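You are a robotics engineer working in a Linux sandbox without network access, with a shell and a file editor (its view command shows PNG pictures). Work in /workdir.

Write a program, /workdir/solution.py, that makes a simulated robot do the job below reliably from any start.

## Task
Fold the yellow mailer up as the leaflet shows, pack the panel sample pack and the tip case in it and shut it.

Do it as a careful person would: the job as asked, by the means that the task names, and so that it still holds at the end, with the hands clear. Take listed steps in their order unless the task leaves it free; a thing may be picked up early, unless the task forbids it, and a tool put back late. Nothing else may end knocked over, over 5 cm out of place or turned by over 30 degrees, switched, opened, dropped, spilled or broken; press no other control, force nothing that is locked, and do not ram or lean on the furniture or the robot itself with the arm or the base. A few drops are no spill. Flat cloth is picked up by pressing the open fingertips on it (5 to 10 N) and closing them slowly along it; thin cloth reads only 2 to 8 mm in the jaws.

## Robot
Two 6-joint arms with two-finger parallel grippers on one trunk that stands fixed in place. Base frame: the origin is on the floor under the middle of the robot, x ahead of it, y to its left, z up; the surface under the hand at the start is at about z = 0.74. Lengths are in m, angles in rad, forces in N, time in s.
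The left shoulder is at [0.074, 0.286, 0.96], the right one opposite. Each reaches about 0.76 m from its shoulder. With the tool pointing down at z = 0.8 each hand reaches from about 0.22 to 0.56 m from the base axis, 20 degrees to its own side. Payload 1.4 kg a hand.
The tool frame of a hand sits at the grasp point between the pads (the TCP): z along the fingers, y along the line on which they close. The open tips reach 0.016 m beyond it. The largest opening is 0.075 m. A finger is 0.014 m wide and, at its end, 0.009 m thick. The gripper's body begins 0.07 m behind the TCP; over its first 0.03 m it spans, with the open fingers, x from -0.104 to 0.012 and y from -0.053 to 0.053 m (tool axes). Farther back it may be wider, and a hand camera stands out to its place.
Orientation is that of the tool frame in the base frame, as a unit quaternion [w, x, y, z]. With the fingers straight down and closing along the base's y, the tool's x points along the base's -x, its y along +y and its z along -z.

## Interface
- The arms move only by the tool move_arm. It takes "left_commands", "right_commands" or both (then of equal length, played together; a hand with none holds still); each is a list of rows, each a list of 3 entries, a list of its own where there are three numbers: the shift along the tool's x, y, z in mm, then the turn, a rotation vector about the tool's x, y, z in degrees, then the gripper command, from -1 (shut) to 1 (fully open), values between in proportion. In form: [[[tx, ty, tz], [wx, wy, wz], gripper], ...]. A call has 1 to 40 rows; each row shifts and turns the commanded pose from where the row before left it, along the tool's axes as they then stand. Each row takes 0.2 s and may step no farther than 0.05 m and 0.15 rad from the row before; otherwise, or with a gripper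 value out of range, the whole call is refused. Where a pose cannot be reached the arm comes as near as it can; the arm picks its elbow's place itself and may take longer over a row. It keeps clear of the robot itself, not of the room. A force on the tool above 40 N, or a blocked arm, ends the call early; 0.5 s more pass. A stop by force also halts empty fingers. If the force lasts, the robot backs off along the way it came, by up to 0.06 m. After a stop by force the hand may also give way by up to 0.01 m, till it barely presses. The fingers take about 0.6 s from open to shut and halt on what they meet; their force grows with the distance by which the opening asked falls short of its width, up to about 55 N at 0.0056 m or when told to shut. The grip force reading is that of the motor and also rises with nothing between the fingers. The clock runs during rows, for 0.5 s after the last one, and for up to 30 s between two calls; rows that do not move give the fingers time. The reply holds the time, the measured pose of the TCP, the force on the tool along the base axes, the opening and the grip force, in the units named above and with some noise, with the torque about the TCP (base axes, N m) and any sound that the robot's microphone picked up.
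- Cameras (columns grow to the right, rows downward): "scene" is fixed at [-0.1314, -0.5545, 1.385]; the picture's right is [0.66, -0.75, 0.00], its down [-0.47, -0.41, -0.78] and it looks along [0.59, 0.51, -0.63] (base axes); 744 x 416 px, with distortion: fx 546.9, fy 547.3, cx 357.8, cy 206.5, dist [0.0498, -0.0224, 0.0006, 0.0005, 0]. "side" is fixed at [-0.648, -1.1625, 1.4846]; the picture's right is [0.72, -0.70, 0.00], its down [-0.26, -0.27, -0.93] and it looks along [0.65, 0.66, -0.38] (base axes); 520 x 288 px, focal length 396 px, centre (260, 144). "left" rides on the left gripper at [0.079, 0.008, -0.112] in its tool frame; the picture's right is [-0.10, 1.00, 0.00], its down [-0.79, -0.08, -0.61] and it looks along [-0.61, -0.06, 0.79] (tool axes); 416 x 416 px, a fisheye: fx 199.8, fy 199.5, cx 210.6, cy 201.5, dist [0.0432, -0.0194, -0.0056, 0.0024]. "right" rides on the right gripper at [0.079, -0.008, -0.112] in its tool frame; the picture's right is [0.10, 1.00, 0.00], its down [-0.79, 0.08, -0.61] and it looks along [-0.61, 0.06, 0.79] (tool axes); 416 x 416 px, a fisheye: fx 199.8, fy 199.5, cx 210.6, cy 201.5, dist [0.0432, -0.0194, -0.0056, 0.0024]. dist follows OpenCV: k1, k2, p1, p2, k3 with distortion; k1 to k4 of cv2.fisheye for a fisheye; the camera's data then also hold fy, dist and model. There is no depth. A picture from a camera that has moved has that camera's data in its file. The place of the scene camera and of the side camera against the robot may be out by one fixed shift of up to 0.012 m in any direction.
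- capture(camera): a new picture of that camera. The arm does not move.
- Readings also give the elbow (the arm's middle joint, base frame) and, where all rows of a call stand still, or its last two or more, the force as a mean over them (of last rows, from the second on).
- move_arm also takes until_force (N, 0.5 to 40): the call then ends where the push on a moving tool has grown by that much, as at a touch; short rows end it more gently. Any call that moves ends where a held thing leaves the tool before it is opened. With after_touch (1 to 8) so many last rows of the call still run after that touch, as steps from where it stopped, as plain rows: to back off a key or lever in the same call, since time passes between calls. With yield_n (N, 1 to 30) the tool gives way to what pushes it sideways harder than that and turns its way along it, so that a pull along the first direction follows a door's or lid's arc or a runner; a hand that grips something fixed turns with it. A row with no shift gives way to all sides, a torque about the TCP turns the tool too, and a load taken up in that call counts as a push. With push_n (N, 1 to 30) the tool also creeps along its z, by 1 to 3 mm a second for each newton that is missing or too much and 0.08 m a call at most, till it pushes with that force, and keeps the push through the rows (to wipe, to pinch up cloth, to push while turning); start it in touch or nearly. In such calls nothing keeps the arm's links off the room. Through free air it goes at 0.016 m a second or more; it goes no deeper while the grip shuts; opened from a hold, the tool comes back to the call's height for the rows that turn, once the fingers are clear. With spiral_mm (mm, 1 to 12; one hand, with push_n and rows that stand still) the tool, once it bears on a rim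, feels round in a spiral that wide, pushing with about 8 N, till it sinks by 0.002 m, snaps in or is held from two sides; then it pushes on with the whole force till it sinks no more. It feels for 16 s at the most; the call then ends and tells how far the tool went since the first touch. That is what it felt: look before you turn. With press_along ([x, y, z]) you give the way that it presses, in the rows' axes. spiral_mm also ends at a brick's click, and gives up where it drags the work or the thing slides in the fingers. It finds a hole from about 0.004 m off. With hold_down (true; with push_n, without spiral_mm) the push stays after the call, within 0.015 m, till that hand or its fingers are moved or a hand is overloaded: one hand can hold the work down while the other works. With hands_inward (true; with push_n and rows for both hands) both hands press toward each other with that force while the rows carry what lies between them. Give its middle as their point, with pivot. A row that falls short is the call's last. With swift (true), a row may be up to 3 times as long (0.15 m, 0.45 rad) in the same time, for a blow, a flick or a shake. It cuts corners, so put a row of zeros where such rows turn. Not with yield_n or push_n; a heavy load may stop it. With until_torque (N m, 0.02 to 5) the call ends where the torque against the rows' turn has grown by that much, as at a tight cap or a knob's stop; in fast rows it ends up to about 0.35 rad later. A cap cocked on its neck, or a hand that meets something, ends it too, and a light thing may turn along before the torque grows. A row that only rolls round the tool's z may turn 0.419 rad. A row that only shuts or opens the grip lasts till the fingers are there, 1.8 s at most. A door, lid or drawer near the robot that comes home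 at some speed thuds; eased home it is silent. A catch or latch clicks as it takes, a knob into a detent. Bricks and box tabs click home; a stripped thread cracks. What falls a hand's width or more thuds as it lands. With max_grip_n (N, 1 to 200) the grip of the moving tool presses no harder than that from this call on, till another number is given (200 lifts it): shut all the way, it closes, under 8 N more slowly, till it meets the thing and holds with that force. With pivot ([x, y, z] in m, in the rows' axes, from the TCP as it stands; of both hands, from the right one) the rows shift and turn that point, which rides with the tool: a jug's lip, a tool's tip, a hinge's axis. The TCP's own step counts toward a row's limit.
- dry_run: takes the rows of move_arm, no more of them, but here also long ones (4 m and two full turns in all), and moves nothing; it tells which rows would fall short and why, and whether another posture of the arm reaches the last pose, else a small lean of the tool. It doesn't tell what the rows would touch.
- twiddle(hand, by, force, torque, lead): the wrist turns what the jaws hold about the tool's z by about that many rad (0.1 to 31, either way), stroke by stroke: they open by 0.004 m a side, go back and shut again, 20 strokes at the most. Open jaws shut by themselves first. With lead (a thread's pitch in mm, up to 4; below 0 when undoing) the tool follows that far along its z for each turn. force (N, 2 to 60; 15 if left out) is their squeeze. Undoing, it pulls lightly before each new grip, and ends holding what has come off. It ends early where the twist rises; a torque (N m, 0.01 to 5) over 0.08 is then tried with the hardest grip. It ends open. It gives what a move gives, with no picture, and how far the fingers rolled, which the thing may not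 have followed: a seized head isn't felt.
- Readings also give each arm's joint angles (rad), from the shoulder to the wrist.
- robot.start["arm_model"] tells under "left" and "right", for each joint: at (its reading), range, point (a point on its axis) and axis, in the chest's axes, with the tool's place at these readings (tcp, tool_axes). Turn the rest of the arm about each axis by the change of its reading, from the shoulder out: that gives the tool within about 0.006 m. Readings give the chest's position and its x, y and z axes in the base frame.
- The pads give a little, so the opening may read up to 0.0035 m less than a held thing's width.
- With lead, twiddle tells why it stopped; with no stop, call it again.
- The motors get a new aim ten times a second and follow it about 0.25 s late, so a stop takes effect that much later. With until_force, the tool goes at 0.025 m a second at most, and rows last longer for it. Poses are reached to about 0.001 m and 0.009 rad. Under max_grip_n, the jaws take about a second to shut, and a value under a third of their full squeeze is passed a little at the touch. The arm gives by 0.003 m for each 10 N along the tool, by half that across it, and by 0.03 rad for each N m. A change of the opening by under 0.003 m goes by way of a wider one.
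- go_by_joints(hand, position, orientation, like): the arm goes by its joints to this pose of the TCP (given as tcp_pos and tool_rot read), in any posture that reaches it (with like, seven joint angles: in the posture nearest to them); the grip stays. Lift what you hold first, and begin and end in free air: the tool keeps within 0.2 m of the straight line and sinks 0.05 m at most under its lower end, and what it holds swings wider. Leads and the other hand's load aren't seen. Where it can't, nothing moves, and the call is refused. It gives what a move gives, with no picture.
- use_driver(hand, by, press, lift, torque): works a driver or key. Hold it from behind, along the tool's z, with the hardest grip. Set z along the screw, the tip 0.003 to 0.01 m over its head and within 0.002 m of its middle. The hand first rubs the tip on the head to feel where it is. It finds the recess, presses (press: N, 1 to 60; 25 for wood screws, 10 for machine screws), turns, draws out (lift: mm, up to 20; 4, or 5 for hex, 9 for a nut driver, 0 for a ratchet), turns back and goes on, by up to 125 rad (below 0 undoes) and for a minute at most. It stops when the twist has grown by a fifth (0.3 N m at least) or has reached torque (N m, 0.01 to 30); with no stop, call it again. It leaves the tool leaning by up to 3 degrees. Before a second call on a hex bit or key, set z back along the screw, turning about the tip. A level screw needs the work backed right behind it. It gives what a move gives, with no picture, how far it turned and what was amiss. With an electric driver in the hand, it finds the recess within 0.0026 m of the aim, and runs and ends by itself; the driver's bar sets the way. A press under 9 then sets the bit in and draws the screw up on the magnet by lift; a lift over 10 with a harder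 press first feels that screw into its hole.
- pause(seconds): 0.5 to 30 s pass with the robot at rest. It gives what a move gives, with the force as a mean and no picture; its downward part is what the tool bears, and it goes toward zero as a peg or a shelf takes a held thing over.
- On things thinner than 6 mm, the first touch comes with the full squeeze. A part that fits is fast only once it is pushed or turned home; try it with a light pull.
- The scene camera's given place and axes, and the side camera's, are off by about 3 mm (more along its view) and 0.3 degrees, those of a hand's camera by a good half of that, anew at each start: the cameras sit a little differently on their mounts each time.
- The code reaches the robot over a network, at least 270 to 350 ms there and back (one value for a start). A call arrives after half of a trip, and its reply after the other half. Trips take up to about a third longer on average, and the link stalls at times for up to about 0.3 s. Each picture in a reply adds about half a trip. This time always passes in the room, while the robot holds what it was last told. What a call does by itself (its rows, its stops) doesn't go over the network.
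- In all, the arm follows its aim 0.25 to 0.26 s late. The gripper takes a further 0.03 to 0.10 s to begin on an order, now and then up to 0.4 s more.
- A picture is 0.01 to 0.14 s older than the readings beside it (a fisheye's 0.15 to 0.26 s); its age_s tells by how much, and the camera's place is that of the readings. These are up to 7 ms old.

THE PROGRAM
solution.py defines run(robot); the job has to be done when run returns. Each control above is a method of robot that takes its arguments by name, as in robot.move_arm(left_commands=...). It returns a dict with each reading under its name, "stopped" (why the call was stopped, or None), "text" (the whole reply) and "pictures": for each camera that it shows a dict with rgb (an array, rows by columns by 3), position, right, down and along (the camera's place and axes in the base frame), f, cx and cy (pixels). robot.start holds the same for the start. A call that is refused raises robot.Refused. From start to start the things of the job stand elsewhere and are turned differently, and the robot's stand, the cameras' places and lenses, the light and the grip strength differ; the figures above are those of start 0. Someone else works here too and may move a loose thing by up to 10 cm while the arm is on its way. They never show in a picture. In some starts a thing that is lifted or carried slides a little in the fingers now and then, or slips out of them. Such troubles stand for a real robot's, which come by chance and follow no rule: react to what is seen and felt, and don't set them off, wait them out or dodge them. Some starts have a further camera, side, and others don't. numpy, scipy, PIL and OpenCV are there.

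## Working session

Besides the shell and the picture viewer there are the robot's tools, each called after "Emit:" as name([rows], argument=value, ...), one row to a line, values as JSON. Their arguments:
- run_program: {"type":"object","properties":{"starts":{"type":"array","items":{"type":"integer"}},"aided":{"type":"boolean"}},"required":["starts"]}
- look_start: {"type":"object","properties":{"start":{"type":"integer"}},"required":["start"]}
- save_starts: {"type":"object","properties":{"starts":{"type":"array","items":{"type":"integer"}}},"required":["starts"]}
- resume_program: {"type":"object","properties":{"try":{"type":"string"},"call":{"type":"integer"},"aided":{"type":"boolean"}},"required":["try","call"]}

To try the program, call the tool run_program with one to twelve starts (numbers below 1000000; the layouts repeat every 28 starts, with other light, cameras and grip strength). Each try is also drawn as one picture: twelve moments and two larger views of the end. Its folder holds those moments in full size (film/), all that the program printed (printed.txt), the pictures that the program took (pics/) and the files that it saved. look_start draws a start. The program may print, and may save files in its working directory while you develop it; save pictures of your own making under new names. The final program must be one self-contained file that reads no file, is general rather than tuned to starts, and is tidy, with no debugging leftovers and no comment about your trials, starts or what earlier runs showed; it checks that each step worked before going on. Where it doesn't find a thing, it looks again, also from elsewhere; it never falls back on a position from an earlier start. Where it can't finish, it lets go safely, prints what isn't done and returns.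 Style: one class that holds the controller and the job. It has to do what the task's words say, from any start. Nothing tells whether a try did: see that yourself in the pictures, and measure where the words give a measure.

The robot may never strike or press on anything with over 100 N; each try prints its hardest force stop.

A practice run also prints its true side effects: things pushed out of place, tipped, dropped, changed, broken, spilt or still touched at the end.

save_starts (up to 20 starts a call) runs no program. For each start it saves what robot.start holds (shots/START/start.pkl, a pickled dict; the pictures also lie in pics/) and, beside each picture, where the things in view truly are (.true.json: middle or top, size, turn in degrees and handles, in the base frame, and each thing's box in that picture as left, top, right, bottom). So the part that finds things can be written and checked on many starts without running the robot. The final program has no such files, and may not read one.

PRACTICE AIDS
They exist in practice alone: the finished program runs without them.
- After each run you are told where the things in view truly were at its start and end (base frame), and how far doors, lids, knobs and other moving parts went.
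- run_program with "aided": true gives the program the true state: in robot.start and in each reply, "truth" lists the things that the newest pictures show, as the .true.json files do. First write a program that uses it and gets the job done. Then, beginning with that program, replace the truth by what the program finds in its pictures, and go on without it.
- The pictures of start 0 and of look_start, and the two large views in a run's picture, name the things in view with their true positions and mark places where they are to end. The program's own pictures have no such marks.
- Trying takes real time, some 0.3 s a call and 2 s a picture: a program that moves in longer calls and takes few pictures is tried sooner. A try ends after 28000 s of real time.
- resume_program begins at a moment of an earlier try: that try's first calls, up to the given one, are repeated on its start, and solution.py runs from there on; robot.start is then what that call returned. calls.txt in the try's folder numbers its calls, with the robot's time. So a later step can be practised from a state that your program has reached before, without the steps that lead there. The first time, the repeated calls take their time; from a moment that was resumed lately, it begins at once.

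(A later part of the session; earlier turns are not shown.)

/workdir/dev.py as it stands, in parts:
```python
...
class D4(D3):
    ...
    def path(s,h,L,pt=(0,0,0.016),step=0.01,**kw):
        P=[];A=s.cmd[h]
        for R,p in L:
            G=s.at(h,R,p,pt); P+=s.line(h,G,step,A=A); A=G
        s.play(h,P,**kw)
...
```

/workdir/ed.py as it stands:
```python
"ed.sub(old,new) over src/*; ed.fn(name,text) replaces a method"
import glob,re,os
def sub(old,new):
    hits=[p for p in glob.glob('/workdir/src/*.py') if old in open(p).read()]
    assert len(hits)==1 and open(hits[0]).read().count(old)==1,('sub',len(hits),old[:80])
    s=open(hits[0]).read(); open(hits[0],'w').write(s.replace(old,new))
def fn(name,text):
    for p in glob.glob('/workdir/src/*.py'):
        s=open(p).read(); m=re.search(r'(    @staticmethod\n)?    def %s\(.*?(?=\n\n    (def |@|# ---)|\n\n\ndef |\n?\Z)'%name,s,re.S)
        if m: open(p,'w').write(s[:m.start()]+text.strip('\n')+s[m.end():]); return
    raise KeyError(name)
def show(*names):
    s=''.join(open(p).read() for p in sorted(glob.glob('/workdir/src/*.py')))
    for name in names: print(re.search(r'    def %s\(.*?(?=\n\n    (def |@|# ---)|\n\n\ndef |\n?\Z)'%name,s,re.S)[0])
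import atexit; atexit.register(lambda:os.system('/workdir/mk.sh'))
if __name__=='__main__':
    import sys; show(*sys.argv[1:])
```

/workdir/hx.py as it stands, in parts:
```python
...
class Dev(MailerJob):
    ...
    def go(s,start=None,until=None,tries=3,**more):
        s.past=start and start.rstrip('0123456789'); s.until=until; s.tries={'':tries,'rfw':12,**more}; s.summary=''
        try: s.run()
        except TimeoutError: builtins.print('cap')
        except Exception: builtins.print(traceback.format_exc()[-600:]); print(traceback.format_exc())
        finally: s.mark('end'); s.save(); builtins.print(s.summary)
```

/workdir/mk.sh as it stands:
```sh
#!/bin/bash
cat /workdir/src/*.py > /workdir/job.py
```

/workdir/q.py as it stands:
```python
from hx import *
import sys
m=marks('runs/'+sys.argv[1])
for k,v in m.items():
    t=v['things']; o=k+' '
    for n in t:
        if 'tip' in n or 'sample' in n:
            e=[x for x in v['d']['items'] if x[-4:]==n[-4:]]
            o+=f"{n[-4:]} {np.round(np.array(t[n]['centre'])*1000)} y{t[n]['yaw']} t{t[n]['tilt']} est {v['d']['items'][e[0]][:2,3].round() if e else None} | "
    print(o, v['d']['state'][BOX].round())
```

View /workdir/v/m57.png

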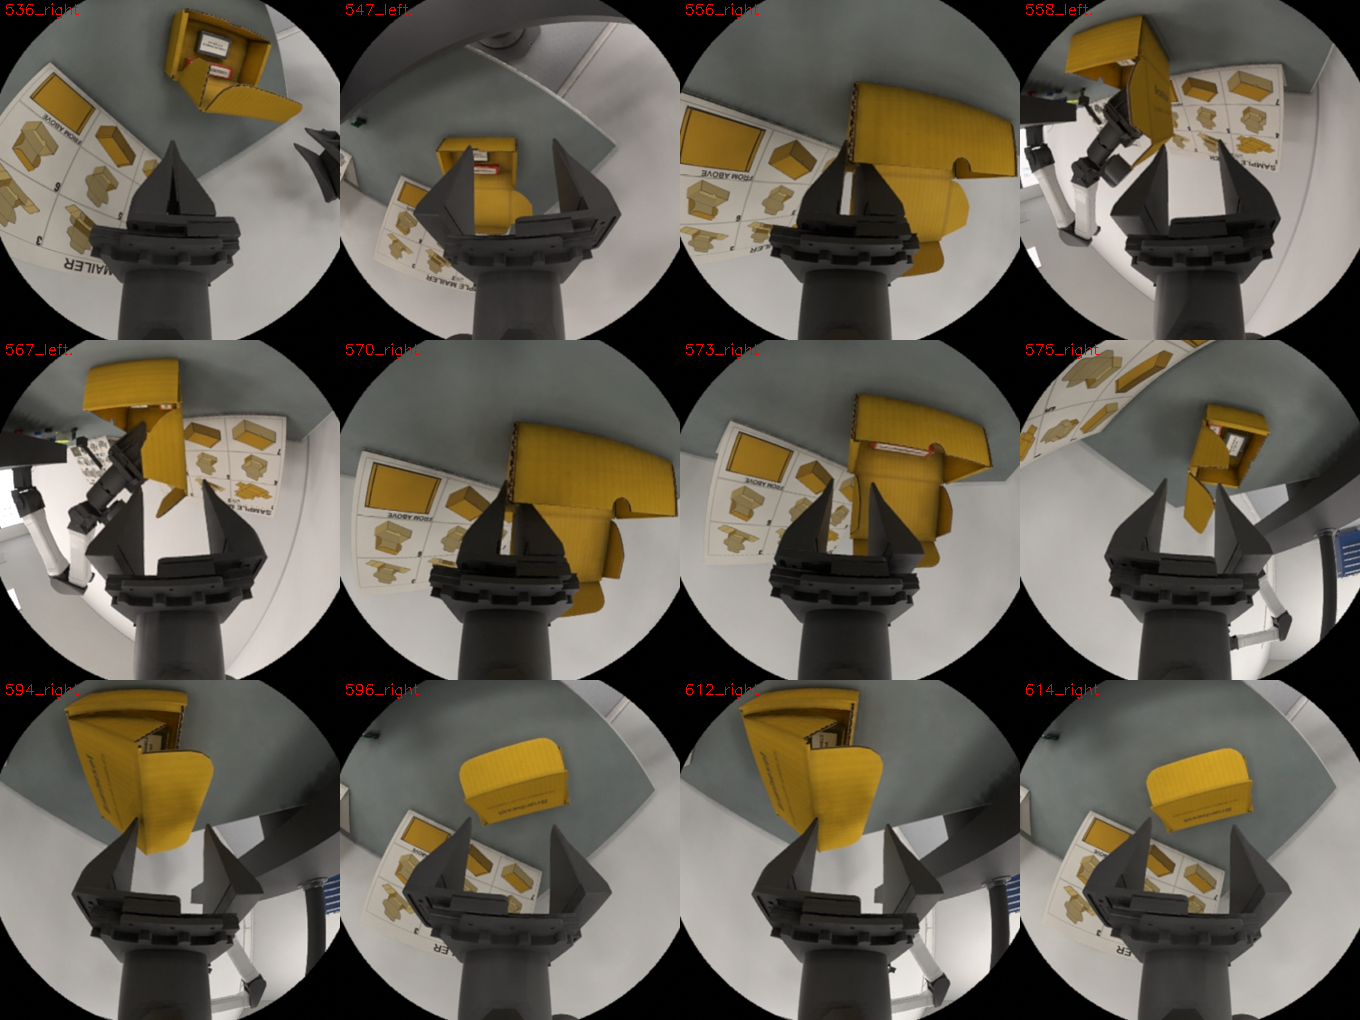

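View /workdir/v/m.png

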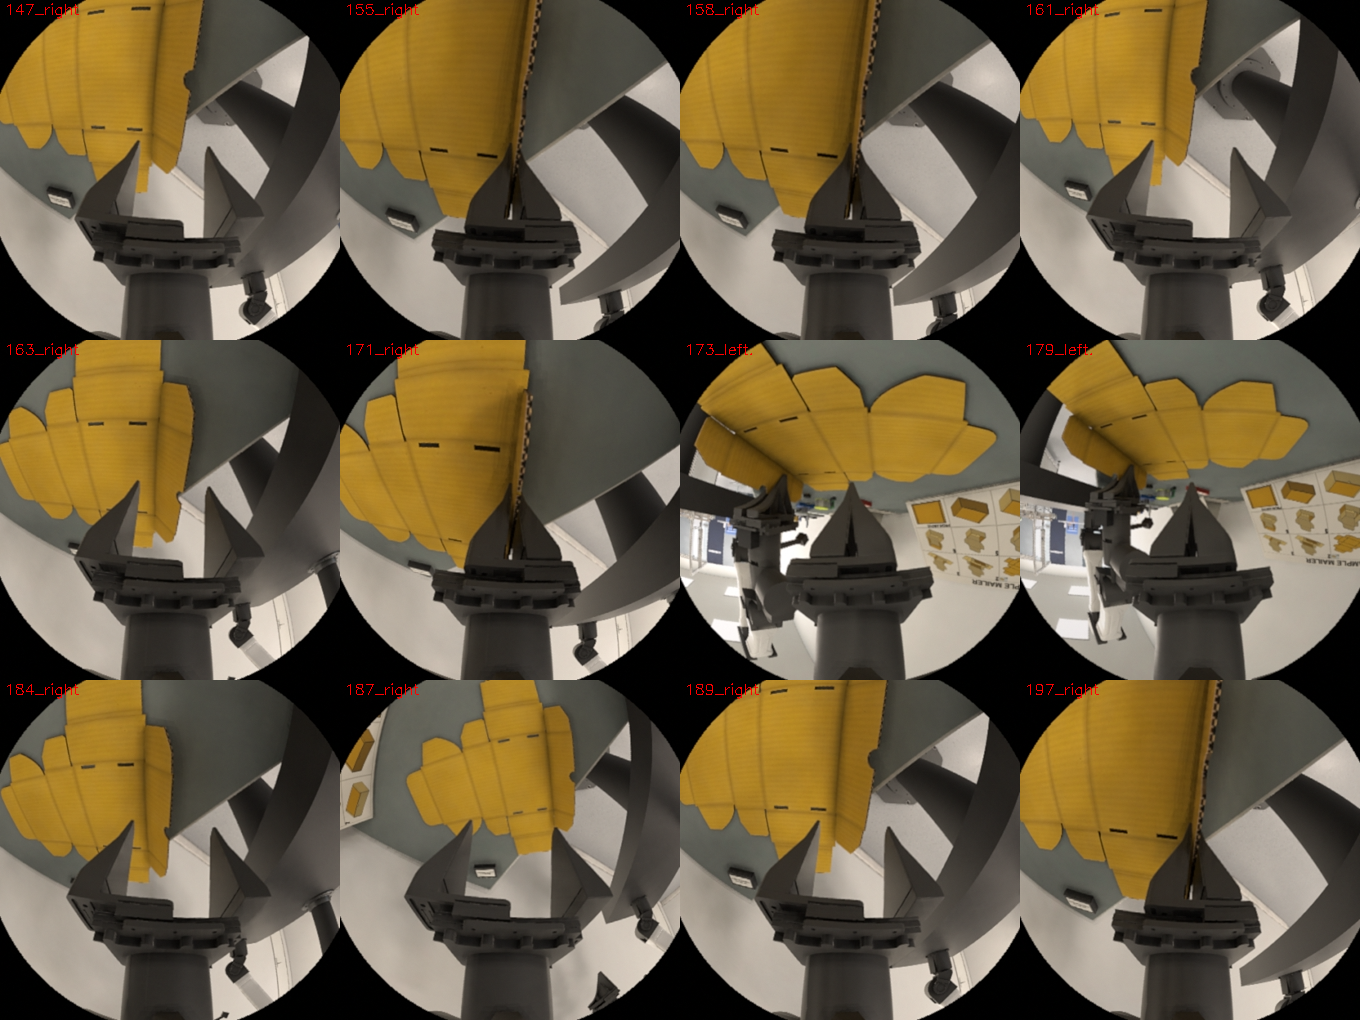

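```bash
cd /workdir; cat stub.py; cat > solution.py <<'E'
import sys,os; sys.path.insert(0,'/workdir')
from hx import *
def run(robot):
    k=int(os.getcwd().split('start')[-1])
    d=Dev(robot); d.hush=('swing106','swing128','swing92','swing55','swing30','swing6','swing120','pinned','left','placed','front','upright','wall','ear','trim','nudged')
    d.go(until={80:'fbw',56:'flbe'}.get(k),tries=2,fb=1,sl=1,ptc=5,psp=5)
E
cp solution.py stub2.py; cat lg.sh
```

```text
import sys; sys.path.insert(0,'/workdir')
from hx import *
def run(robot):
    d=Dev(robot); d.hush=('swing106','swing112','swing134','swing140','swing144','swing92','swing55','swing30','swing6','shut','left','pinned','placed','raised','upright','picked','down','wall','astride'); d.go(tries=5,fb=1)
#!/bin/bash
# lg.sh RUNDIR [from [to]] : a run's log
d=/workdir/runs/$1; [ -d $d ] || d=$(ls -d $d* | tail -1); f=$d/log.txt
sed -n "/== ${2:-[a-z]}/,/== ${3:-zzz} /p" $f | grep -v "^!! Not" | grep -v "${X:-zzzz}" | sed 's/ dB-\?0,-\?0,-\?0//; s/ (the readings[^{]*/ /; s/stopped in row/row/; s/the force on the tool passed its limit at/force/; s/; the commanded pose[^{]*/ /; s/ (1 is at the shoulder)//; s/ wrong0.00//; s/ cpu [0-9]* wall/ w/; s/^!! While [^:]*:/!!/' | grep -v "^ end #[0-9]* *$" | cut -c1-${W:-125}
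```

Emit:
run_program(starts=[57,80,56,81], aided=true)

```text
start 57: the program ran to its end; ended at 433 s after 187 calls; force stops 3, the hardest at 73 N; side effects: none; picture: runs/096_start57/film.png
truly, at the start (base frame, m): yellow mailer middle [0.287, -0.122, 0.741], turned -132.0 degrees; panel sample pack middle [0.623, -0.005, 0.749], turned -141.0 degrees; yellow mailer inside top [0.29, -0.125, 0.743], turned -132.0 degrees; tip case middle [0.505, -0.025, 0.748], turned 100.0 degrees; yellow mailer right lid wing middle [0.344, -0.307, 0.741], turned to 0.0 degrees (shut 90.0, open 0.0); yellow mailer lid middle [0.41, -0.234, 0.741], turned to -0.0 degrees (shut 90.0, open 0.0); yellow mailer left front ear middle [0.299, 0.013, 0.741], turned to -0.0 degrees (shut 90.0, open 0.0); yellow mailer right back ear middle [0.275, -0.258, 0.741], turned to 0.0 degrees (shut 90.0, open 0.0); yellow mailer back wall middle [0.349, -0.179, 0.741], turned to -0.0 degrees (shut 90.0, open 0.0); yellow mailer tuck flap middle [0.468, -0.286, 0.741], turned to -0.0 degrees (shut 90.0, open 0.0); yellow mailer left inner wall middle [0.41, 0.013, 0.741], turned to 0.0 degrees (shut 90.0, open 0.0); yellow mailer left wall top middle [0.388, -0.011, 0.741], turned to 0.0 degrees (shut 90.0, open 0.0); yellow mailer left outer wall middle [0.366, -0.035, 0.741], turned to -0.0 degrees (shut 90.0, open 0.0); yellow mailer left lid wing middle [0.476, -0.161, 0.741], turned to 0.0 degrees (shut 90.0, open 0.0); yellow mailer right outer wall middle [0.208, -0.21, 0.741], turned to -0.0 degrees (shut 90.0, open 0.0); yellow mailer right wall top middle [0.186, -0.234, 0.741], turned to 0.0 degrees (shut 90.0, open 0.0)
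truly, at the end (base frame, m): yellow mailer middle [0.302, -0.087, 0.742], turned -129.0 degrees; panel sample pack middle [0.366, -0.442, 0.749], turned 141.0 degrees; yellow mailer inside top [0.305, -0.089, 0.743], turned -129.0 degrees; tip case middle [0.602, -0.013, 0.748], turned 109.0 degrees; driver card middle [0.191, -0.424, 0.76], turned -130.0 degrees; yellow mailer right back ear middle [0.297, -0.223, 0.742], turned to -0.0 degrees (shut 90.0, open 0.0); yellow mailer right inner wall middle [0.186, -0.229, 0.742], turned to -0.0 degrees (shut 90.0, open 0.0); yellow mailer right lid wing middle [0.369, -0.268, 0.742], turned to 0.1 degrees (shut 90.0, open 0.0); yellow mailer right wall top middle [0.207, -0.204, 0.742], turned to -0.0 degrees (shut 90.0, open 0.0); wire spool middle [0.124, -0.477, 0.757], turned -135.0 degrees; yellow mailer right outer wall middle [0.228, -0.178, 0.742], turned to 0.0 degrees (shut 90.0, open 0.0); yellow mailer right front ear middle [0.176, -0.124, 0.761], turned to 0.4 degrees (shut 90.0, open 0.0); yellow mailer back wall middle [0.367, -0.14, 0.742], turned to 0.0 degrees (shut 90.0, open 0.0); yellow mailer lid middle [0.43, -0.191, 0.742], turned to -0.0 degrees (shut 90.0, open 0.0); yellow mailer tuck flap middle [0.491, -0.241, 0.742], turned to 0.0 degrees (shut 90.0, open 0.0); yellow mailer front wall middle [0.244, -0.04, 0.762], turned to 45.0 degrees (shut 90.0, open 0.0)
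truly, parts that move: yellow mailer right lid wing turns from 90 (shut) to 0 (open) degrees: 0 at the start, 0 to 0 on the way, 0 at the end; yellow mailer lid turns from 90 (shut) to 0 (open) degrees: -0 at the start, -0 to -0 on the way, -0 at the end; yellow mailer left front ear turns from 90 (shut) to 0 (open) degrees: -0 at the start, -0 to 0.2 on the way, 0.2 at the end; yellow mailer right back ear turns from 90 (shut) to 0 (open) degrees: 0 at the start, 0 to 0 on the way, 0 at the end; yellow mailer back wall turns from 90 (shut) to 0 (open) degrees: -0 at the start, -0 to -0 on the way, -0 at the end; yellow mailer tuck flap turns from 90 (shut) to 0 (open) degrees: -0 at the start, -0 to -0 on the way, -0 at the end; yellow mailer left inner wall turns from 90 (shut) to 0 (open) degrees: 0 at the start, 0 to 0 on the way, 0 at the end; yellow mailer left wall top turns from 90 (shut) to 0 (open) degrees: 0 at the start, 0 to 0 on the way, 0 at the end
While folding the back wall: the tip case is not in the right hand.
While folding the back wall: stopped in row 2 (right hand): the force on the tool passed i
Not done: folding the back wall, folding the front wall, folding the left back ear, foldin
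 fm:1 rfw:4 fb:0 fbw:2

start 80: the program ran to its end; ended at 510 s after 207 calls; force stops 0; side effects: none; picture: runs/096_start80/film.png
truly, at the start (base frame, m): yellow mailer middle [0.398, -0.156, 0.741], turned -148.0 degrees; panel sample pack middle [0.55, 0.115, 0.749], turned 170.0 degrees; yellow mailer inside top [0.4, -0.159, 0.743], turned -148.0 degrees; tip case middle [0.737, -0.101, 0.748], turned 7.0 degrees; yellow mailer right outer wall middle [0.299, -0.219, 0.741], turned to -0.0 degrees (shut 90.0, open 0.0); yellow mailer right wall top middle [0.271, -0.236, 0.741], turned to 0.0 degrees (shut 90.0, open 0.0); yellow mailer right back ear middle [0.35, -0.283, 0.741], turned to 0.0 degrees (shut 90.0, open 0.0); yellow mailer right inner wall middle [0.243, -0.253, 0.741], turned to 0.0 degrees (shut 90.0, open 0.0); yellow mailer right front ear middle [0.263, -0.144, 0.741], turned to -0.0 degrees (shut 90.0, open 0.0); yellow mailer front wall middle [0.354, -0.085, 0.741], turned to 0.0 degrees (shut 90.0, open 0.0); yellow mailer back wall middle [0.443, -0.226, 0.741], turned to -0.0 degrees (shut 90.0, open 0.0); yellow mailer right lid wing middle [0.404, -0.349, 0.741], turned to 0.0 degrees (shut 90.0, open 0.0); yellow mailer left front ear middle [0.446, -0.028, 0.741], turned to -0.0 degrees (shut 90.0, open 0.0); brake nut middle [0.223, -0.407, 0.747], turned -135.0 degrees; yellow mailer lid middle [0.487, -0.295, 0.741], turned to -0.0 degrees (shut 90.0, open 0.0); driver card middle [0.297, -0.46, 0.76], turned -130.0 degrees
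truly, at the end (base frame, m): yellow mailer middle [0.375, -0.135, 0.742], turned -93.0 degrees; panel sample pack middle [0.55, 0.115, 0.749], turned 170.0 degrees; yellow mailer inside top [0.379, -0.135, 0.743], turned -93.0 degrees; tip case middle [0.386, -0.48, 0.748], turned -58.0 degrees; brake nut middle [0.223, -0.407, 0.747], turned -135.0 degrees; yellow mailer right front ear middle [0.297, -0.239, 0.764], turned to 0.0 degrees (shut 90.0, open 0.0); driver card middle [0.297, -0.46, 0.76], turned -130.0 degrees; yellow mailer right inner wall middle [0.364, -0.317, 0.742], turned to -0.0 degrees (shut 90.0, open 0.0); wire spool middle [0.23, -0.513, 0.757], turned -135.0 degrees; yellow mailer right wall top middle [0.366, -0.285, 0.742], turned to -0.0 degrees (shut 90.0, open 0.0); yellow mailer right outer wall middle [0.368, -0.252, 0.742], turned to 0.0 degrees (shut 90.0, open 0.0); yellow mailer front wall middle [0.303, -0.13, 0.765], turned to 51.8 degrees (shut 90.0, open 0.0); yellow mailer right back ear middle [0.451, -0.248, 0.742], turned to 0.3 degrees (shut 90.0, open 0.0); yellow mailer back wall middle [0.459, -0.139, 0.741], turned to 0.1 degrees (shut 90.0, open 0.0); yellow mailer right lid wing middle [0.535, -0.242, 0.742], turned to 0.1 degrees (shut 90.0, open 0.0); yellow mailer left front ear middle [0.31, -0.022, 0.764], turned to 0.0 degrees (shut 90.0, open 0.0)
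truly, parts that move: yellow mailer right outer wall turns from 90 (shut) to 0 (open) degrees: -0 at the start, -0 to -0 on the way, 0 at the end; yellow mailer right wall top turns from 90 (shut) to 0 (open) degrees: 0 at the start, 0 to 0 on the way, -0 at the end; yellow mailer right back ear turns from 90 (shut) to 0 (open) degrees: 0 at the start, 0 to 0 on the way, 0 at the end; yellow mailer right inner wall turns from 90 (shut) to 0 (open) degrees: 0 at the start, 0 to 0 on the way, 0 at the end; yellow mailer right front ear turns from 90 (shut) to 0 (open) degrees: -0 at the start, -0 to -0 on the way, 0 at the end; yellow mailer front wall turns from 90 (shut) to 0 (open) degrees: 0 at the start, 0 to 0 on the way, 0 at the end; yellow mailer back wall turns from 90 (shut) to 0 (open) degrees: -0 at the start, -0 to -0 on the way, -0 at the end; yellow mailer right lid wing turns from 90 (shut) to 0 (open) degrees: 0 at the start, 0 to 0 on the way, 0 at the end
While folding the back wall: the left arm fell short.
While folding the back wall: the left arm fell short.
Not done: folding the back wall, folding the front wall, folding the left back ear, foldin
 fm:1 rfw:3 fb:0 fbw:2

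start 56: the program ran to its end; ended at 755 s after 314 calls; force stops 2, the hardest at 40 N; side effects: none; picture: runs/096_start56/film.png
truly, at the start (base frame, m): yellow mailer middle [0.332, -0.103, 0.741], turned 138.0 degrees; panel sample pack middle [0.489, 0.055, 0.749], turned 30.0 degrees; yellow mailer inside top [0.329, -0.106, 0.743], turned 138.0 degrees; tip case middle [0.597, -0.129, 0.748], turned 121.0 degrees; yellow mailer left back ear middle [0.358, -0.236, 0.741], turned to 0.0 degrees (shut 90.0, open 0.0); yellow mailer left lid wing middle [0.294, -0.292, 0.741], turned to 0.0 degrees (shut 90.0, open 0.0); yellow mailer back wall middle [0.276, -0.165, 0.741], turned to -0.0 degrees (shut 90.0, open 0.0); yellow mailer right front ear middle [0.307, 0.031, 0.741], turned to -0.0 degrees (shut 90.0, open 0.0); yellow mailer lid middle [0.221, -0.226, 0.741], turned to -0.0 degrees (shut 90.0, open 0.0); yellow mailer right inner wall middle [0.196, 0.02, 0.741], turned to -0.0 degrees (shut 90.0, open 0.0); yellow mailer right wall top middle [0.22, -0.002, 0.741], turned to -0.0 degrees (shut 90.0, open 0.0); yellow mailer left outer wall middle [0.42, -0.182, 0.741], turned to -0.0 degrees (shut 90.0, open 0.0); yellow mailer right outer wall middle [0.245, -0.024, 0.741], turned to -0.0 degrees (shut 90.0, open 0.0); yellow mailer left wall top middle [0.444, -0.204, 0.741], turned to 0.0 degrees (shut 90.0, open 0.0); yellow mailer left inner wall middle [0.468, -0.225, 0.741], turned to 0.0 degrees (shut 90.0, open 0.0); yellow mailer tuck flap middle [0.169, -0.284, 0.741], turned to -0.0 degrees (shut 90.0, open 0.0)
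truly, at the end (base frame, m): yellow mailer middle [0.371, -0.198, 0.741], turned -113.0 degrees; panel sample pack middle [0.371, -0.475, 0.749], turned -100.0 degrees; yellow mailer inside top [0.374, -0.199, 0.743], turned -113.0 degrees; tip case middle [0.279, -0.476, 0.748], turned -138.0 degrees; yellow mailer right lid wing middle [0.426, -0.328, 0.843], turned to 0.4 degrees (shut 90.0, open 0.0); yellow mailer right front ear middle [0.269, -0.271, 0.769], turned to -20.4 degrees (shut 90.0, open 0.0); yellow mailer tuck flap middle [0.495, -0.25, 0.913], turned to 0.3 degrees (shut 90.0, open 0.0); driver card middle [0.191, -0.424, 0.76], turned -130.0 degrees; yellow mailer right inner wall middle [0.3, -0.367, 0.742], turned to -0.1 degrees (shut 90.0, open 0.0); yellow mailer right wall top middle [0.312, -0.337, 0.742], turned to -0.1 degrees (shut 90.0, open 0.0); yellow mailer lid middle [0.464, -0.237, 0.843], turned to -1.0 degrees (shut 90.0, open 0.0); yellow mailer right back ear middle [0.389, -0.323, 0.767], turned to 0.1 degrees (shut 90.0, open 0.0); yellow mailer right outer wall middle [0.325, -0.307, 0.742], turned to 0.6 degrees (shut 90.0, open 0.0); brake nut middle [0.117, -0.371, 0.747], turned -135.0 degrees; yellow mailer front wall middle [0.318, -0.176, 0.771], turned to 84.2 degrees (shut 90.0, open 0.0); wire spool middle [0.124, -0.477, 0.757], turned -135.0 degrees
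truly, parts that move: yellow mailer left back ear turns from 90 (shut) to 0 (open) degrees: 0 at the start, 0 to 0 on the way, 0 at the end; yellow mailer left lid wing turns from 90 (shut) to 0 (open) degrees: 0 at the start, 0 to 0 on the way, 0 at the end; yellow mailer back wall turns from 90 (shut) to 0 (open) degrees: -0 at the start, -0 to -0 on the way, -0 at the end; yellow mailer right front ear turns from 90 (shut) to 0 (open) degrees: -0 at the start, -0 to -0 on the way, 0 at the end; yellow mailer lid turns from 90 (shut) to 0 (open) degrees: -0 at the start, -0 to -0 on the way, -0 at the end; yellow mailer right inner wall turns from 90 (shut) to 0 (open) degrees: -0 at the start, -0 to -0 on the way, -0 at the end; yellow mailer right wall top turns from 90 (shut) to 0 (open) degrees: -0 at the start, -0 to -0 on the way, -0 at the end; yellow mailer left outer wall turns from 90 (shut) to 0 (open) degrees: -0 at the start, -0 to -0 on the way, 0 at the end
While folding the left back ear: the left arm fell short.
While folding the left back ear: the left arm fell short.
Not done: folding the left back ear, folding the left front ear, folding the right back ea
 fm:1 rfw:4 fb:0 fbw:1 ffw:1 flbe:2

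start 81: the program ran to its end; ended at 981 s after 425 calls; force stops 3, the hardest at 48 N; side effects: none; picture: runs/096_start81/film.png
truly, at the start (base frame, m): yellow mailer middle [0.391, -0.099, 0.741], turned -131.0 degrees; panel sample pack middle [0.621, 0.09, 0.749], turned 174.0 degrees; yellow mailer inside top [0.394, -0.102, 0.743], turned -131.0 degrees; tip case middle [0.669, 0.011, 0.748], turned -128.0 degrees; yellow mailer right outer wall middle [0.313, -0.188, 0.741], turned to -0.0 degrees (shut 90.0, open 0.0); yellow mailer right wall top middle [0.291, -0.213, 0.741], turned to 0.0 degrees (shut 90.0, open 0.0); yellow mailer right back ear middle [0.381, -0.235, 0.741], turned to 0.0 degrees (shut 90.0, open 0.0); yellow mailer right inner wall middle [0.27, -0.237, 0.741], turned to 0.0 degrees (shut 90.0, open 0.0); yellow mailer right front ear middle [0.258, -0.127, 0.741], turned to -0.0 degrees (shut 90.0, open 0.0); yellow mailer back wall middle [0.454, -0.155, 0.741], turned to -0.0 degrees (shut 90.0, open 0.0); yellow mailer right lid wing middle [0.451, -0.283, 0.741], turned to 0.0 degrees (shut 90.0, open 0.0); yellow mailer front wall middle [0.329, -0.045, 0.741], turned to 0.0 degrees (shut 90.0, open 0.0); yellow mailer lid middle [0.515, -0.209, 0.741], turned to -0.0 degrees (shut 90.0, open 0.0); yellow mailer left front ear middle [0.401, 0.036, 0.741], turned to -0.0 degrees (shut 90.0, open 0.0); brake nut middle [0.187, -0.371, 0.747], turned -135.0 degrees; driver card middle [0.262, -0.424, 0.76], turned -130.0 degrees
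truly, at the end (base frame, m): yellow mailer middle [0.403, -0.032, 0.741], turned -90.0 degrees; panel sample pack middle [0.621, 0.09, 0.749], turned 174.0 degrees; yellow mailer inside top [0.407, -0.032, 0.743], turned -90.0 degrees; tip case middle [0.475, -0.45, 0.748], turned 138.0 degrees; driver card middle [0.262, -0.424, 0.76], turned -130.0 degrees; brake nut middle [0.187, -0.371, 0.747], turned -135.0 degrees; wire spool middle [0.194, -0.477, 0.757], turned -135.0 degrees; yellow mailer right lid wing middle [0.465, -0.13, 0.853], turned to 0.1 degrees (shut 90.0, open 0.0); yellow mailer right wall top middle [0.404, -0.117, 0.8], turned to 90.8 degrees (shut 90.0, open 0.0); yellow mailer right front ear middle [0.372, -0.117, 0.771], turned to 89.4 degrees (shut 90.0, open 0.0); yellow mailer right outer wall middle [0.404, -0.121, 0.771], turned to 89.5 degrees (shut 90.0, open 0.0); yellow mailer right inner wall middle [0.404, -0.113, 0.771], turned to 88.5 degrees (shut 90.0, open 0.0); yellow mailer tuck flap middle [0.47, -0.032, 0.931], turned to 0.1 degrees (shut 90.0, open 0.0); yellow mailer left lid wing middle [0.464, 0.067, 0.853], turned to 0.7 degrees (shut 90.0, open 0.0); yellow mailer right back ear middle [0.436, -0.117, 0.771], turned to 89.4 degrees (shut 90.0, open 0.0); yellow mailer left wall top middle [0.403, 0.053, 0.802], turned to 69.8 degrees (shut 90.0, open 0.0)
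truly, parts that move: yellow mailer right outer wall turns from 90 (shut) to 0 (open) degrees: -0 at the start, -0 to -0 on the way, 0 at the end; yellow mailer right wall top turns from 90 (shut) to 0 (open) degrees: 0 at the start, 0 to 0 on the way, 0 at the end; yellow mailer right back ear turns from 90 (shut) to 0 (open) degrees: 0 at the start, 0 to 0 on the way, 0 at the end; yellow mailer right inner wall turns from 90 (shut) to 0 (open) degrees: 0 at the start, 0 to 0 on the way, 0 at the end; yellow mailer right front ear turns from 90 (shut) to 0 (open) degrees: -0 at the start, -0 to -0 on the way, 0 at the end; yellow mailer back wall turns from 90 (shut) to 0 (open) degrees: -0 at the start, -0 to -0 on the way, -0 at the end; yellow mailer right lid wing turns from 90 (shut) to 0 (open) degrees: 0 at the start, 0 to 0 on the way, 0 at the end; yellow mailer front wall turns from 90 (shut) to 0 (open) degrees: 0 at the start, 0 to 0.2 on the way, 0.2 at the end
While rolling the left wall: stopped in row 5 (left hand): the force on the tool passed it
While rolling the left wall: stopped in row 17 (left hand): the force on the tool passed i
Not done: rolling the left wall, packing the tip case, packing the sample pack, folding th
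 fm:1 rfw:4 fb:0 fbw:1 ffw:1 flbe:1 flfe:1 frbe:1 frfe:1 rrw:1 rlw:2
```

```bash
cd /workdir; export W=210; echo 57; ./lg.sh 096_start57 fbw | tail -14; echo 80; ./lg.sh 096_start80 fbw | grep -v "^ *see" | tail -12; echo 56; ./lg.sh 096_start56 flbe | tail -12; echo 81;  ./lg.sh 096_start81 rlw | tail -32
```

```text
57
  STOP#174 row 7 (right hand): force 40 N {recover/let_go [-191, 189, 16] bend-0.02 own-18 room-63 arm484}
  STOP#175 row 1 (right hand): the arm was blocked {recover/draw_in [-190, 188, 19] bend-0.00 own-17 room-61 arm484}
  SHORT#175 right 1 is at the shoulder); short by 0.045 m and 0.0 {recover/draw_in [-190, 188, 19] bend-0.00 own-17 room-61 arm484}
  STOP#176 row 1 (right hand): the arm was blocked {recover/draw_in [-190, 188, 19] bend-0.00 own-17 room-61 arm484}
  SHORT#176 right 1 is at the shoulder); short by 0.044 m and 0.0 {recover/draw_in [-190, 188, 19] bend-0.00 own-17 room-61 arm484}
  SHORT#177 right 1 is at the shoulder); short by 0.045 m and 0.0 {recover/draw_in [-190, 188, 19] bend-0.00 own-17 room-61 arm484}
  SHORT#178 right 1 is at the shoulder); short by 0.045 m and 0.0 {recover/draw_in [-190, 188, 19] bend-0.00 own-17 room-65 arm484}
  SHORT#179 right 1 is at the shoulder); short by 0.044 m and 0.0 {recover/draw_in [-188, 186, 17] bend-0.02 own-18 room-63 arm484}
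  SHORT#180 right 1 is at the shoulder); short by 0.028 m and 0.017 {park/travel [-180, 183, 81] bend-0.02 own-19 room-45 arm484}
  SHORT#181 right 1 is at the shoulder); short by 0.027 m and 0.017 {park/travel [-181, 184, 85] bend-0.03 own-19 room-41 arm485}
  SHORT#182 right 1 is at the shoulder); short by 0.025 m and 0.017 {park/travel [-178, 181, 86] bend-0.04 own-20 room-41 arm484}
  SHORT#183 right 1 is at the shoulder); short by 0.023 m and 0.0 {park/travel [-179, 184, 92] bend-0.04 own-19 room-38 arm485}
  STOP#184 row 21 (right hand): the arm was blocked {park/travel [225, 130, 303] bend1.69 own24 room301 arm439}
== end call 187 t 433 w 415 rss 281
80
front w2.6 g21 #172 -62,-52,22 ln0,-1 F-2,2,0 dB-0,3,1 tilt3 
placed w2.6 g21 #175 -59,-53,24 ln0,-1 F3,-1,2 dB2,3,1 tilt4 
room book 9 [ 344. -124.  742.  -95.] #175 dB2,3,1 tilt4 
astride w3.0 g3 #185 49,-49,18 ln8,0 F1,-2,1 dB-1,5,1 tilt2 
front w2.4 g50 #188 49,-50,20 ln8,0 F2,-2,1 dB-0,4,1 tilt3 
  SHORT#192 left  row 2: the arm can't take that pose from this posture; short by 0.007 m and 0.017 {crease_back/pin [-59, 98, 49] bend0.39 own5 room131 arm77}
  SHORT#193 left  row 1: the arm can't take that pose from this posture; short by 0.016 m and 0.035 {crease_back/pin [-61, 97, 42] bend0.39 own5 room130 arm75}
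!! the left arm fell short.
  SHORT#194 left  row 3: the arm can't take that pose from this posture; short by 0.013 m and 0.0 {recover/let_go [-78, 101, 56] bend0.38 own5 room115 arm90}
  SHORT#195 left  row 1: the arm can't take that pose from this posture; short by 0.007 m and 0.0 {recover/let_go [-91, 104, 73] bend0.39 own5 room104 arm105}
  SHORT#196 left  row 1: the arm can't take that pose from this posture; short by 0.015 m and 0.0 {recover/let_go [-94, 104, 76] bend0.40 own6 room101 arm108}
== end call 207 t 510 w 529 rss 281
56
  SHORT#278 left  row 1: the arm is stretched; short by 0.014 m and 0.035 {fold_ear/push_ear [-160, 98, 44] bend0.24 own-4 room27 arm196}
!! the left arm fell short.
== flbe2 call 288 t 681 w 657
upright front w2.2 g55 #293 38,-56,24 ln27,-6 F-1,0,1 
placed w2.2 g55 #296 38,-56,24 ln27,-6 F1,-1,0 
room ears 9 [ 365. -201.  742.  247.] #296 
  SHORT#299 left  row 3: the arm is stretched; short by 0.005 m and 0.017 {fold_ear/push_ear [-163, 100, 57] bend0.27 own-2 room15 arm200}
  SHORT#300 left  row 1: the arm is stretched; short by 0.007 m and 0.017 {fold_ear/push_ear [-163, 97, 49] bend0.25 own-3 room17 arm198}
  SHORT#301 left  row 1: the arm is stretched; short by 0.015 m and 0.035 {fold_ear/push_ear [-163, 97, 48] bend0.24 own-3 room17 arm199}
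!! the left arm fell short.
  SHORT#311 right 1 is at the shoulder); short by 0.008 m and 0.0 {recover/let_go [0, 1, 269] bend1.00 own-8 room265 arm428}
== end call 314 t 755 w 726 rss 281
81
== rlw call 347 t 812 w 846
room roll 34 [399. -33. 740. -90.] #347 
wall w8.5 g53 #356 85,-8,35 ln0,-33 F-1,-1,3 
raised w0.0 g41 #366 -139,-13,81 ln-44,-38 F-2,0,-2 o-=58 t-=7 i-=6
upright w60.3 g0 #367 -88,-12,85 ln-37,-37 F-3,-3,2 o-=90 t-=12 i-=9
over w41.8 g0 #370 -89,-8,46 ln-23,-35 F-4,-2,3 t-=90
pinched w8.6 g38 #375 -85,-9,15 ln0,-33 F-4,-4,7 fe-=90 t-=68 i-=112
   see#379 watch  t-78/70 i-102/108 
seated w0.0 g37 #387 -83,-6,64 ln0,-34 F-4,-7,17 i-=108
  STOP#391 row 5 (left hand): force 48 N {roll_side [-73, -7, 62] bend1.72 own53 room131 arm37}
!! row 5 (left hand): force 48 N 
== rlw2 call 400 t 920 w 955
room roll 35 [401. -33. 740. -90.] #400 
   see#402 watch  t-62/70 
wall w8.6 g53 #407 82,-7,35 ln0,-33 F1,-1,2 
   see#409 watch  t-64/70 
  STOP#410 row 17 (left hand): force 42 N {roll_side/pinch_side [-70, -11, 65] bend1.73 own49 room133 arm37}
!! row 17 (left hand): force 42 N 
   see#417 watch  t-62/70 
   see#420 achieve  t-61/70 
  SHORT#421 right 1 is at the shoulder); short by 0.007 m and 0.0 {recover/let_go [52, -66, 258] bend0.88 own-8 room273 arm269}
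  SHORT#422 right 1 is at the shoulder); short by 0.018 m and 0.0 {recover/let_go [52, -66, 259] bend0.87 own-9 room273 arm269}
   see#424 watch  t-62/70 
== end call 425 t 981 w 1008 rss 281
```

```bash
cd /workdir; export W=190; ./lg.sh 096_start57 fbw | head -24; python3 q.py 096_start57 | tail -4; python3 ed.py best_grip stage rake pick holds
```

```text
== fbw call 118 t 256 w 265
nudged w0.0 g44 #123 103,71,2 ln-22,0 F5,0,5 dB-33,-2,3 
stage sample pack 42 [ 350. -450.] #126 
picked w43.2 g27 #135 -266,199,6 ln37,-9 F6,-3,0 
down w43.2 g27 #141 236,274,7 ln0,-37 F0,-2,2 
stage tip case 43 [ 260. -420.] #144 
picked w0.7 g0 #153 -178,120,5 ln10,11 F-1,0,0 
!! the tip case is not in the right hand.
== fbw2 call 159 t 351 w 353
stage tip case 38 [ 260. -420.] #168 
  STOP#173 row 2 (right hand): force 73 N {pick/settle [-235, 178, 0] bend-0.06 own-39 room-50 arm477}
!! row 2 (right hand): force 73 N 
  STOP#174 row 7 (right hand): force 40 N {recover/let_go [-191, 189, 16] bend-0.02 own-18 room-63 arm484}
  STOP#175 row 1 (right hand): the arm was blocked {recover/draw_in [-190, 188, 19] bend-0.00 own-17 room-61 arm484}
  SHORT#175 right 1 is at the shoulder); short by 0.045 m and 0.0 {recover/draw_in [-190, 188, 19] bend-0.00 own-17 room-61 arm484}
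  STOP#176 row 1 (right hand): the arm was blocked {recover/draw_in [-190, 188, 19] bend-0.00 own-17 room-61 arm484}
  SHORT#176 right 1 is at the shoulder); short by 0.044 m and 0.0 {recover/draw_in [-190, 188, 19] bend-0.00 own-17 room-61 arm484}
  SHORT#177 right 1 is at the shoulder); short by 0.045 m and 0.0 {recover/draw_in [-190, 188, 19] bend-0.00 own-17 room-61 arm484}
  SHORT#178 right 1 is at the shoulder); short by 0.045 m and 0.0 {recover/draw_in [-190, 188, 19] bend-0.00 own-17 room-65 arm484}
  SHORT#179 right 1 is at the shoulder); short by 0.044 m and 0.0 {recover/draw_in [-188, 186, 17] bend-0.02 own-18 room-63 arm484}
  SHORT#180 right 1 is at the shoulder); short by 0.028 m and 0.017 {park/travel [-180, 183, 81] bend-0.02 own-19 room-45 arm484}
  SHORT#181 right 1 is at the shoulder); short by 0.027 m and 0.017 {park/travel [-181, 184, 85] bend-0.03 own-19 room-41 arm485}
  SHORT#182 right 1 is at the shoulder); short by 0.025 m and 0.017 {park/travel [-178, 181, 86] bend-0.04 own-20 room-41 arm484}
  SHORT#183 right 1 is at the shoulder); short by 0.023 m and 0.0 {park/travel [-179, 184, 92] bend-0.04 own-19 room-38 arm485}
fb pack [623.  -5. 749.] y-141.0 t0 est [611. -18.] | case [505. -25. 748.] y100.0 t0 est [494. -37.] |  [ 267. -122.  742. -133.]
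fbw pack [623.  -5. 749.] y-141.0 t0 est [611. -18.] | case [505. -25. 748.] y100.0 t0 est [494. -37.] |  [ 267. -122.  742. -133.]
fbw2 pack [ 366. -442.  749.] y141.0 t0 est [ 348. -451.] | case [602. -13. 748.] y109.0 t0 est None |  [ 291.  -94.  742. -131.]
end pack [ 366. -442.  749.] y141.0 t0 est [ 348. -451.] | case [602. -13. 748.] y109.0 t0 est [596. -24.] |  [ 292.  -93.  742. -130.]
    def best_grip(self, name, plain, *skip, hands=HAND):
        """The best way to take an item where it lies: room, hand and grip. A plain grip must also reach the box, unless that is skipped."""
        grips, awkward = self.item_grips(name, plain)
        poses, choices = self.items[name] @ grips, []
        for side in hands:
            room = np.minimum.reduce([self.ease(side, poses), self.ease(side, raised(poses @ frame(place=(0, 0, -50)), 20)) + 6,
                                      2 * self.hand_room(side, poses, self.sizes[name][1] + 20, name, *skip) + 2])
            if plain and "mailer" not in skip:
                room = np.minimum(room, self.berths(side, name, grips, self.box())[1].max(0) + 5)
            best = np.argmax(np.minimum(room, 22) - awkward - 20 * (room < 2))
            choices.append((min(room[best], 22) - awkward[best] - 20 * (room[best] < 2), side, room[best], grips[best]))
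        _, side, room, grip = max(choices)
        return room, side, grip
    def stage(self, name, busy):
        """Put an item where it is out of the way and easy to take. Tells whether it was moved."""
        least = max(3 - 4 * self.tried[name], -9)
        if self.best_grip(name, False)[0] < least:
            self.moves[name] += 1
            self.rake(name)
            return True
        places = lattice(np.arange(200, 620, 15), np.arange(-480, 320, 15), self.state[BOX][2], np.arange(0, 360, 20)).reshape(-1, 4)
        spots, plans = planar(*places[(self.mapped(busy, places) > 20) & (self.mapped(self.support, places) > 15)].T), []
        merits = self.spot_merit(name, spots, busy)
        spots, merits = spots[merits > 0], merits[merits > 0]
        merits = (np.minimum(merits, 20) + np.minimum(self.mapped(busy, spots[:, :3, 3]), 130) / 6
                  - np.linalg.norm(spots[:, :3, 3] - self.items[name][:3, 3], axis=1) / 50)
        for side in HAND:
            room, _, grip = self.best_grip(name, False, hands=[side])
            order = np.argsort(-merits)[:3000 * (room >= least)]
            clear = np.minimum(self.ease(side, spots[order] @ grip), self.ease(side, raised(spots[order] @ grip @ frame(place=(0, 0, -50)), 20)))
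            for index in order[clear > 6][:200]:
                down, opening = spots[index] @ grip, self.sizes[name][1] + 16
                over = np.array([down, raised(down, 50), down @ frame(place=(0, 0, -60)), raised(down, 110)])
                if self.hand_room(side, down, opening, name) > 4 and self.hand_room(side, over, opening, *ITEMS).min() > 22:
                    plans.append((merits[index] + min(room, 10), side, grip, spots[index]))
                    break
        if plans:
            self.note("stage %s %.0f %s" % (name, max(plans)[0], max(plans)[3][:2, 3]))
            _, side, grip, spot = max(plans)
            self.moves[name] += 1
            self.pick(name, side, grip)
            self.travel(side, raised(spot @ grip, 50))
            self.check_hold(side)
            self.items[name] = spot
            self.set_down(side, raised(spot @ grip, 1), 60, 16)
            self.sight_item(side, name)
        return bool(plans)
    def rake(self, name):
        """Push an item that cannot be taken to where it can."""
        size, grips = np.array(self.sizes[name]), self.item_grips(name, True)[0]
        rim = np.vstack([lattice(np.linspace(-.8, .8, 5), (-1, 1), 0).reshape(-1, 3), [(-1, 0, 0), (1, 0, 0)]])
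        merit = lambda poses: 4 * np.minimum(np.max([self.ease(side, poses[:, None] @ grips) for side in HAND], (0, 2)), 12)
        try:
            side = self.nudge(self.items[name], rim * size / 2, np.trunc(rim), (0, 0, 0), np.hypot(*size[:2]) / 3.5, merit, size[2], name)
        except Mishap:
            self.tried[name] += 1
            self.last_seen[name] = self.items.pop(name)[:3, 3]
            raise
        self.sight_item(side, name)
    def pick(self, name, side, grip):
        self.park(-side)
        self.let_go(side)
        self.travel(side, self.relaxed(side, raised(self.items[name] @ grip @ frame(place=(0, 0, -50)), 20)), min(self.sizes[name][1] + 26, 75))
        if self.sight_item(side, name) > 30:
            raise Mishap(f"the {name} has moved")
        goal = self.items[name] @ grip
        self.move(side, raised(goal, 25))
        self.settle(side, raised(goal, 25), 2)
        self.move(side, goal)
        if self.true_pose(side)[2, 3] > goal[2, 3] + 7.5:
            del self.items[name]
            raise Mishap(f"the hand does not get down to the {name}")
        self.settle(side, goal, 1.5)
        self.stay(side, 7, 0, max_grip_n=30)
        self.holding[side] = name, goal
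        self.note("picked", side)
        self.check_hold(side)
        self.move(side, raised(goal, 45))
        self.check_hold(side)
    def holds(self, side):
        return -7 < self.width(side) - self.sizes[self.holding[side][0]][1] < 5
```

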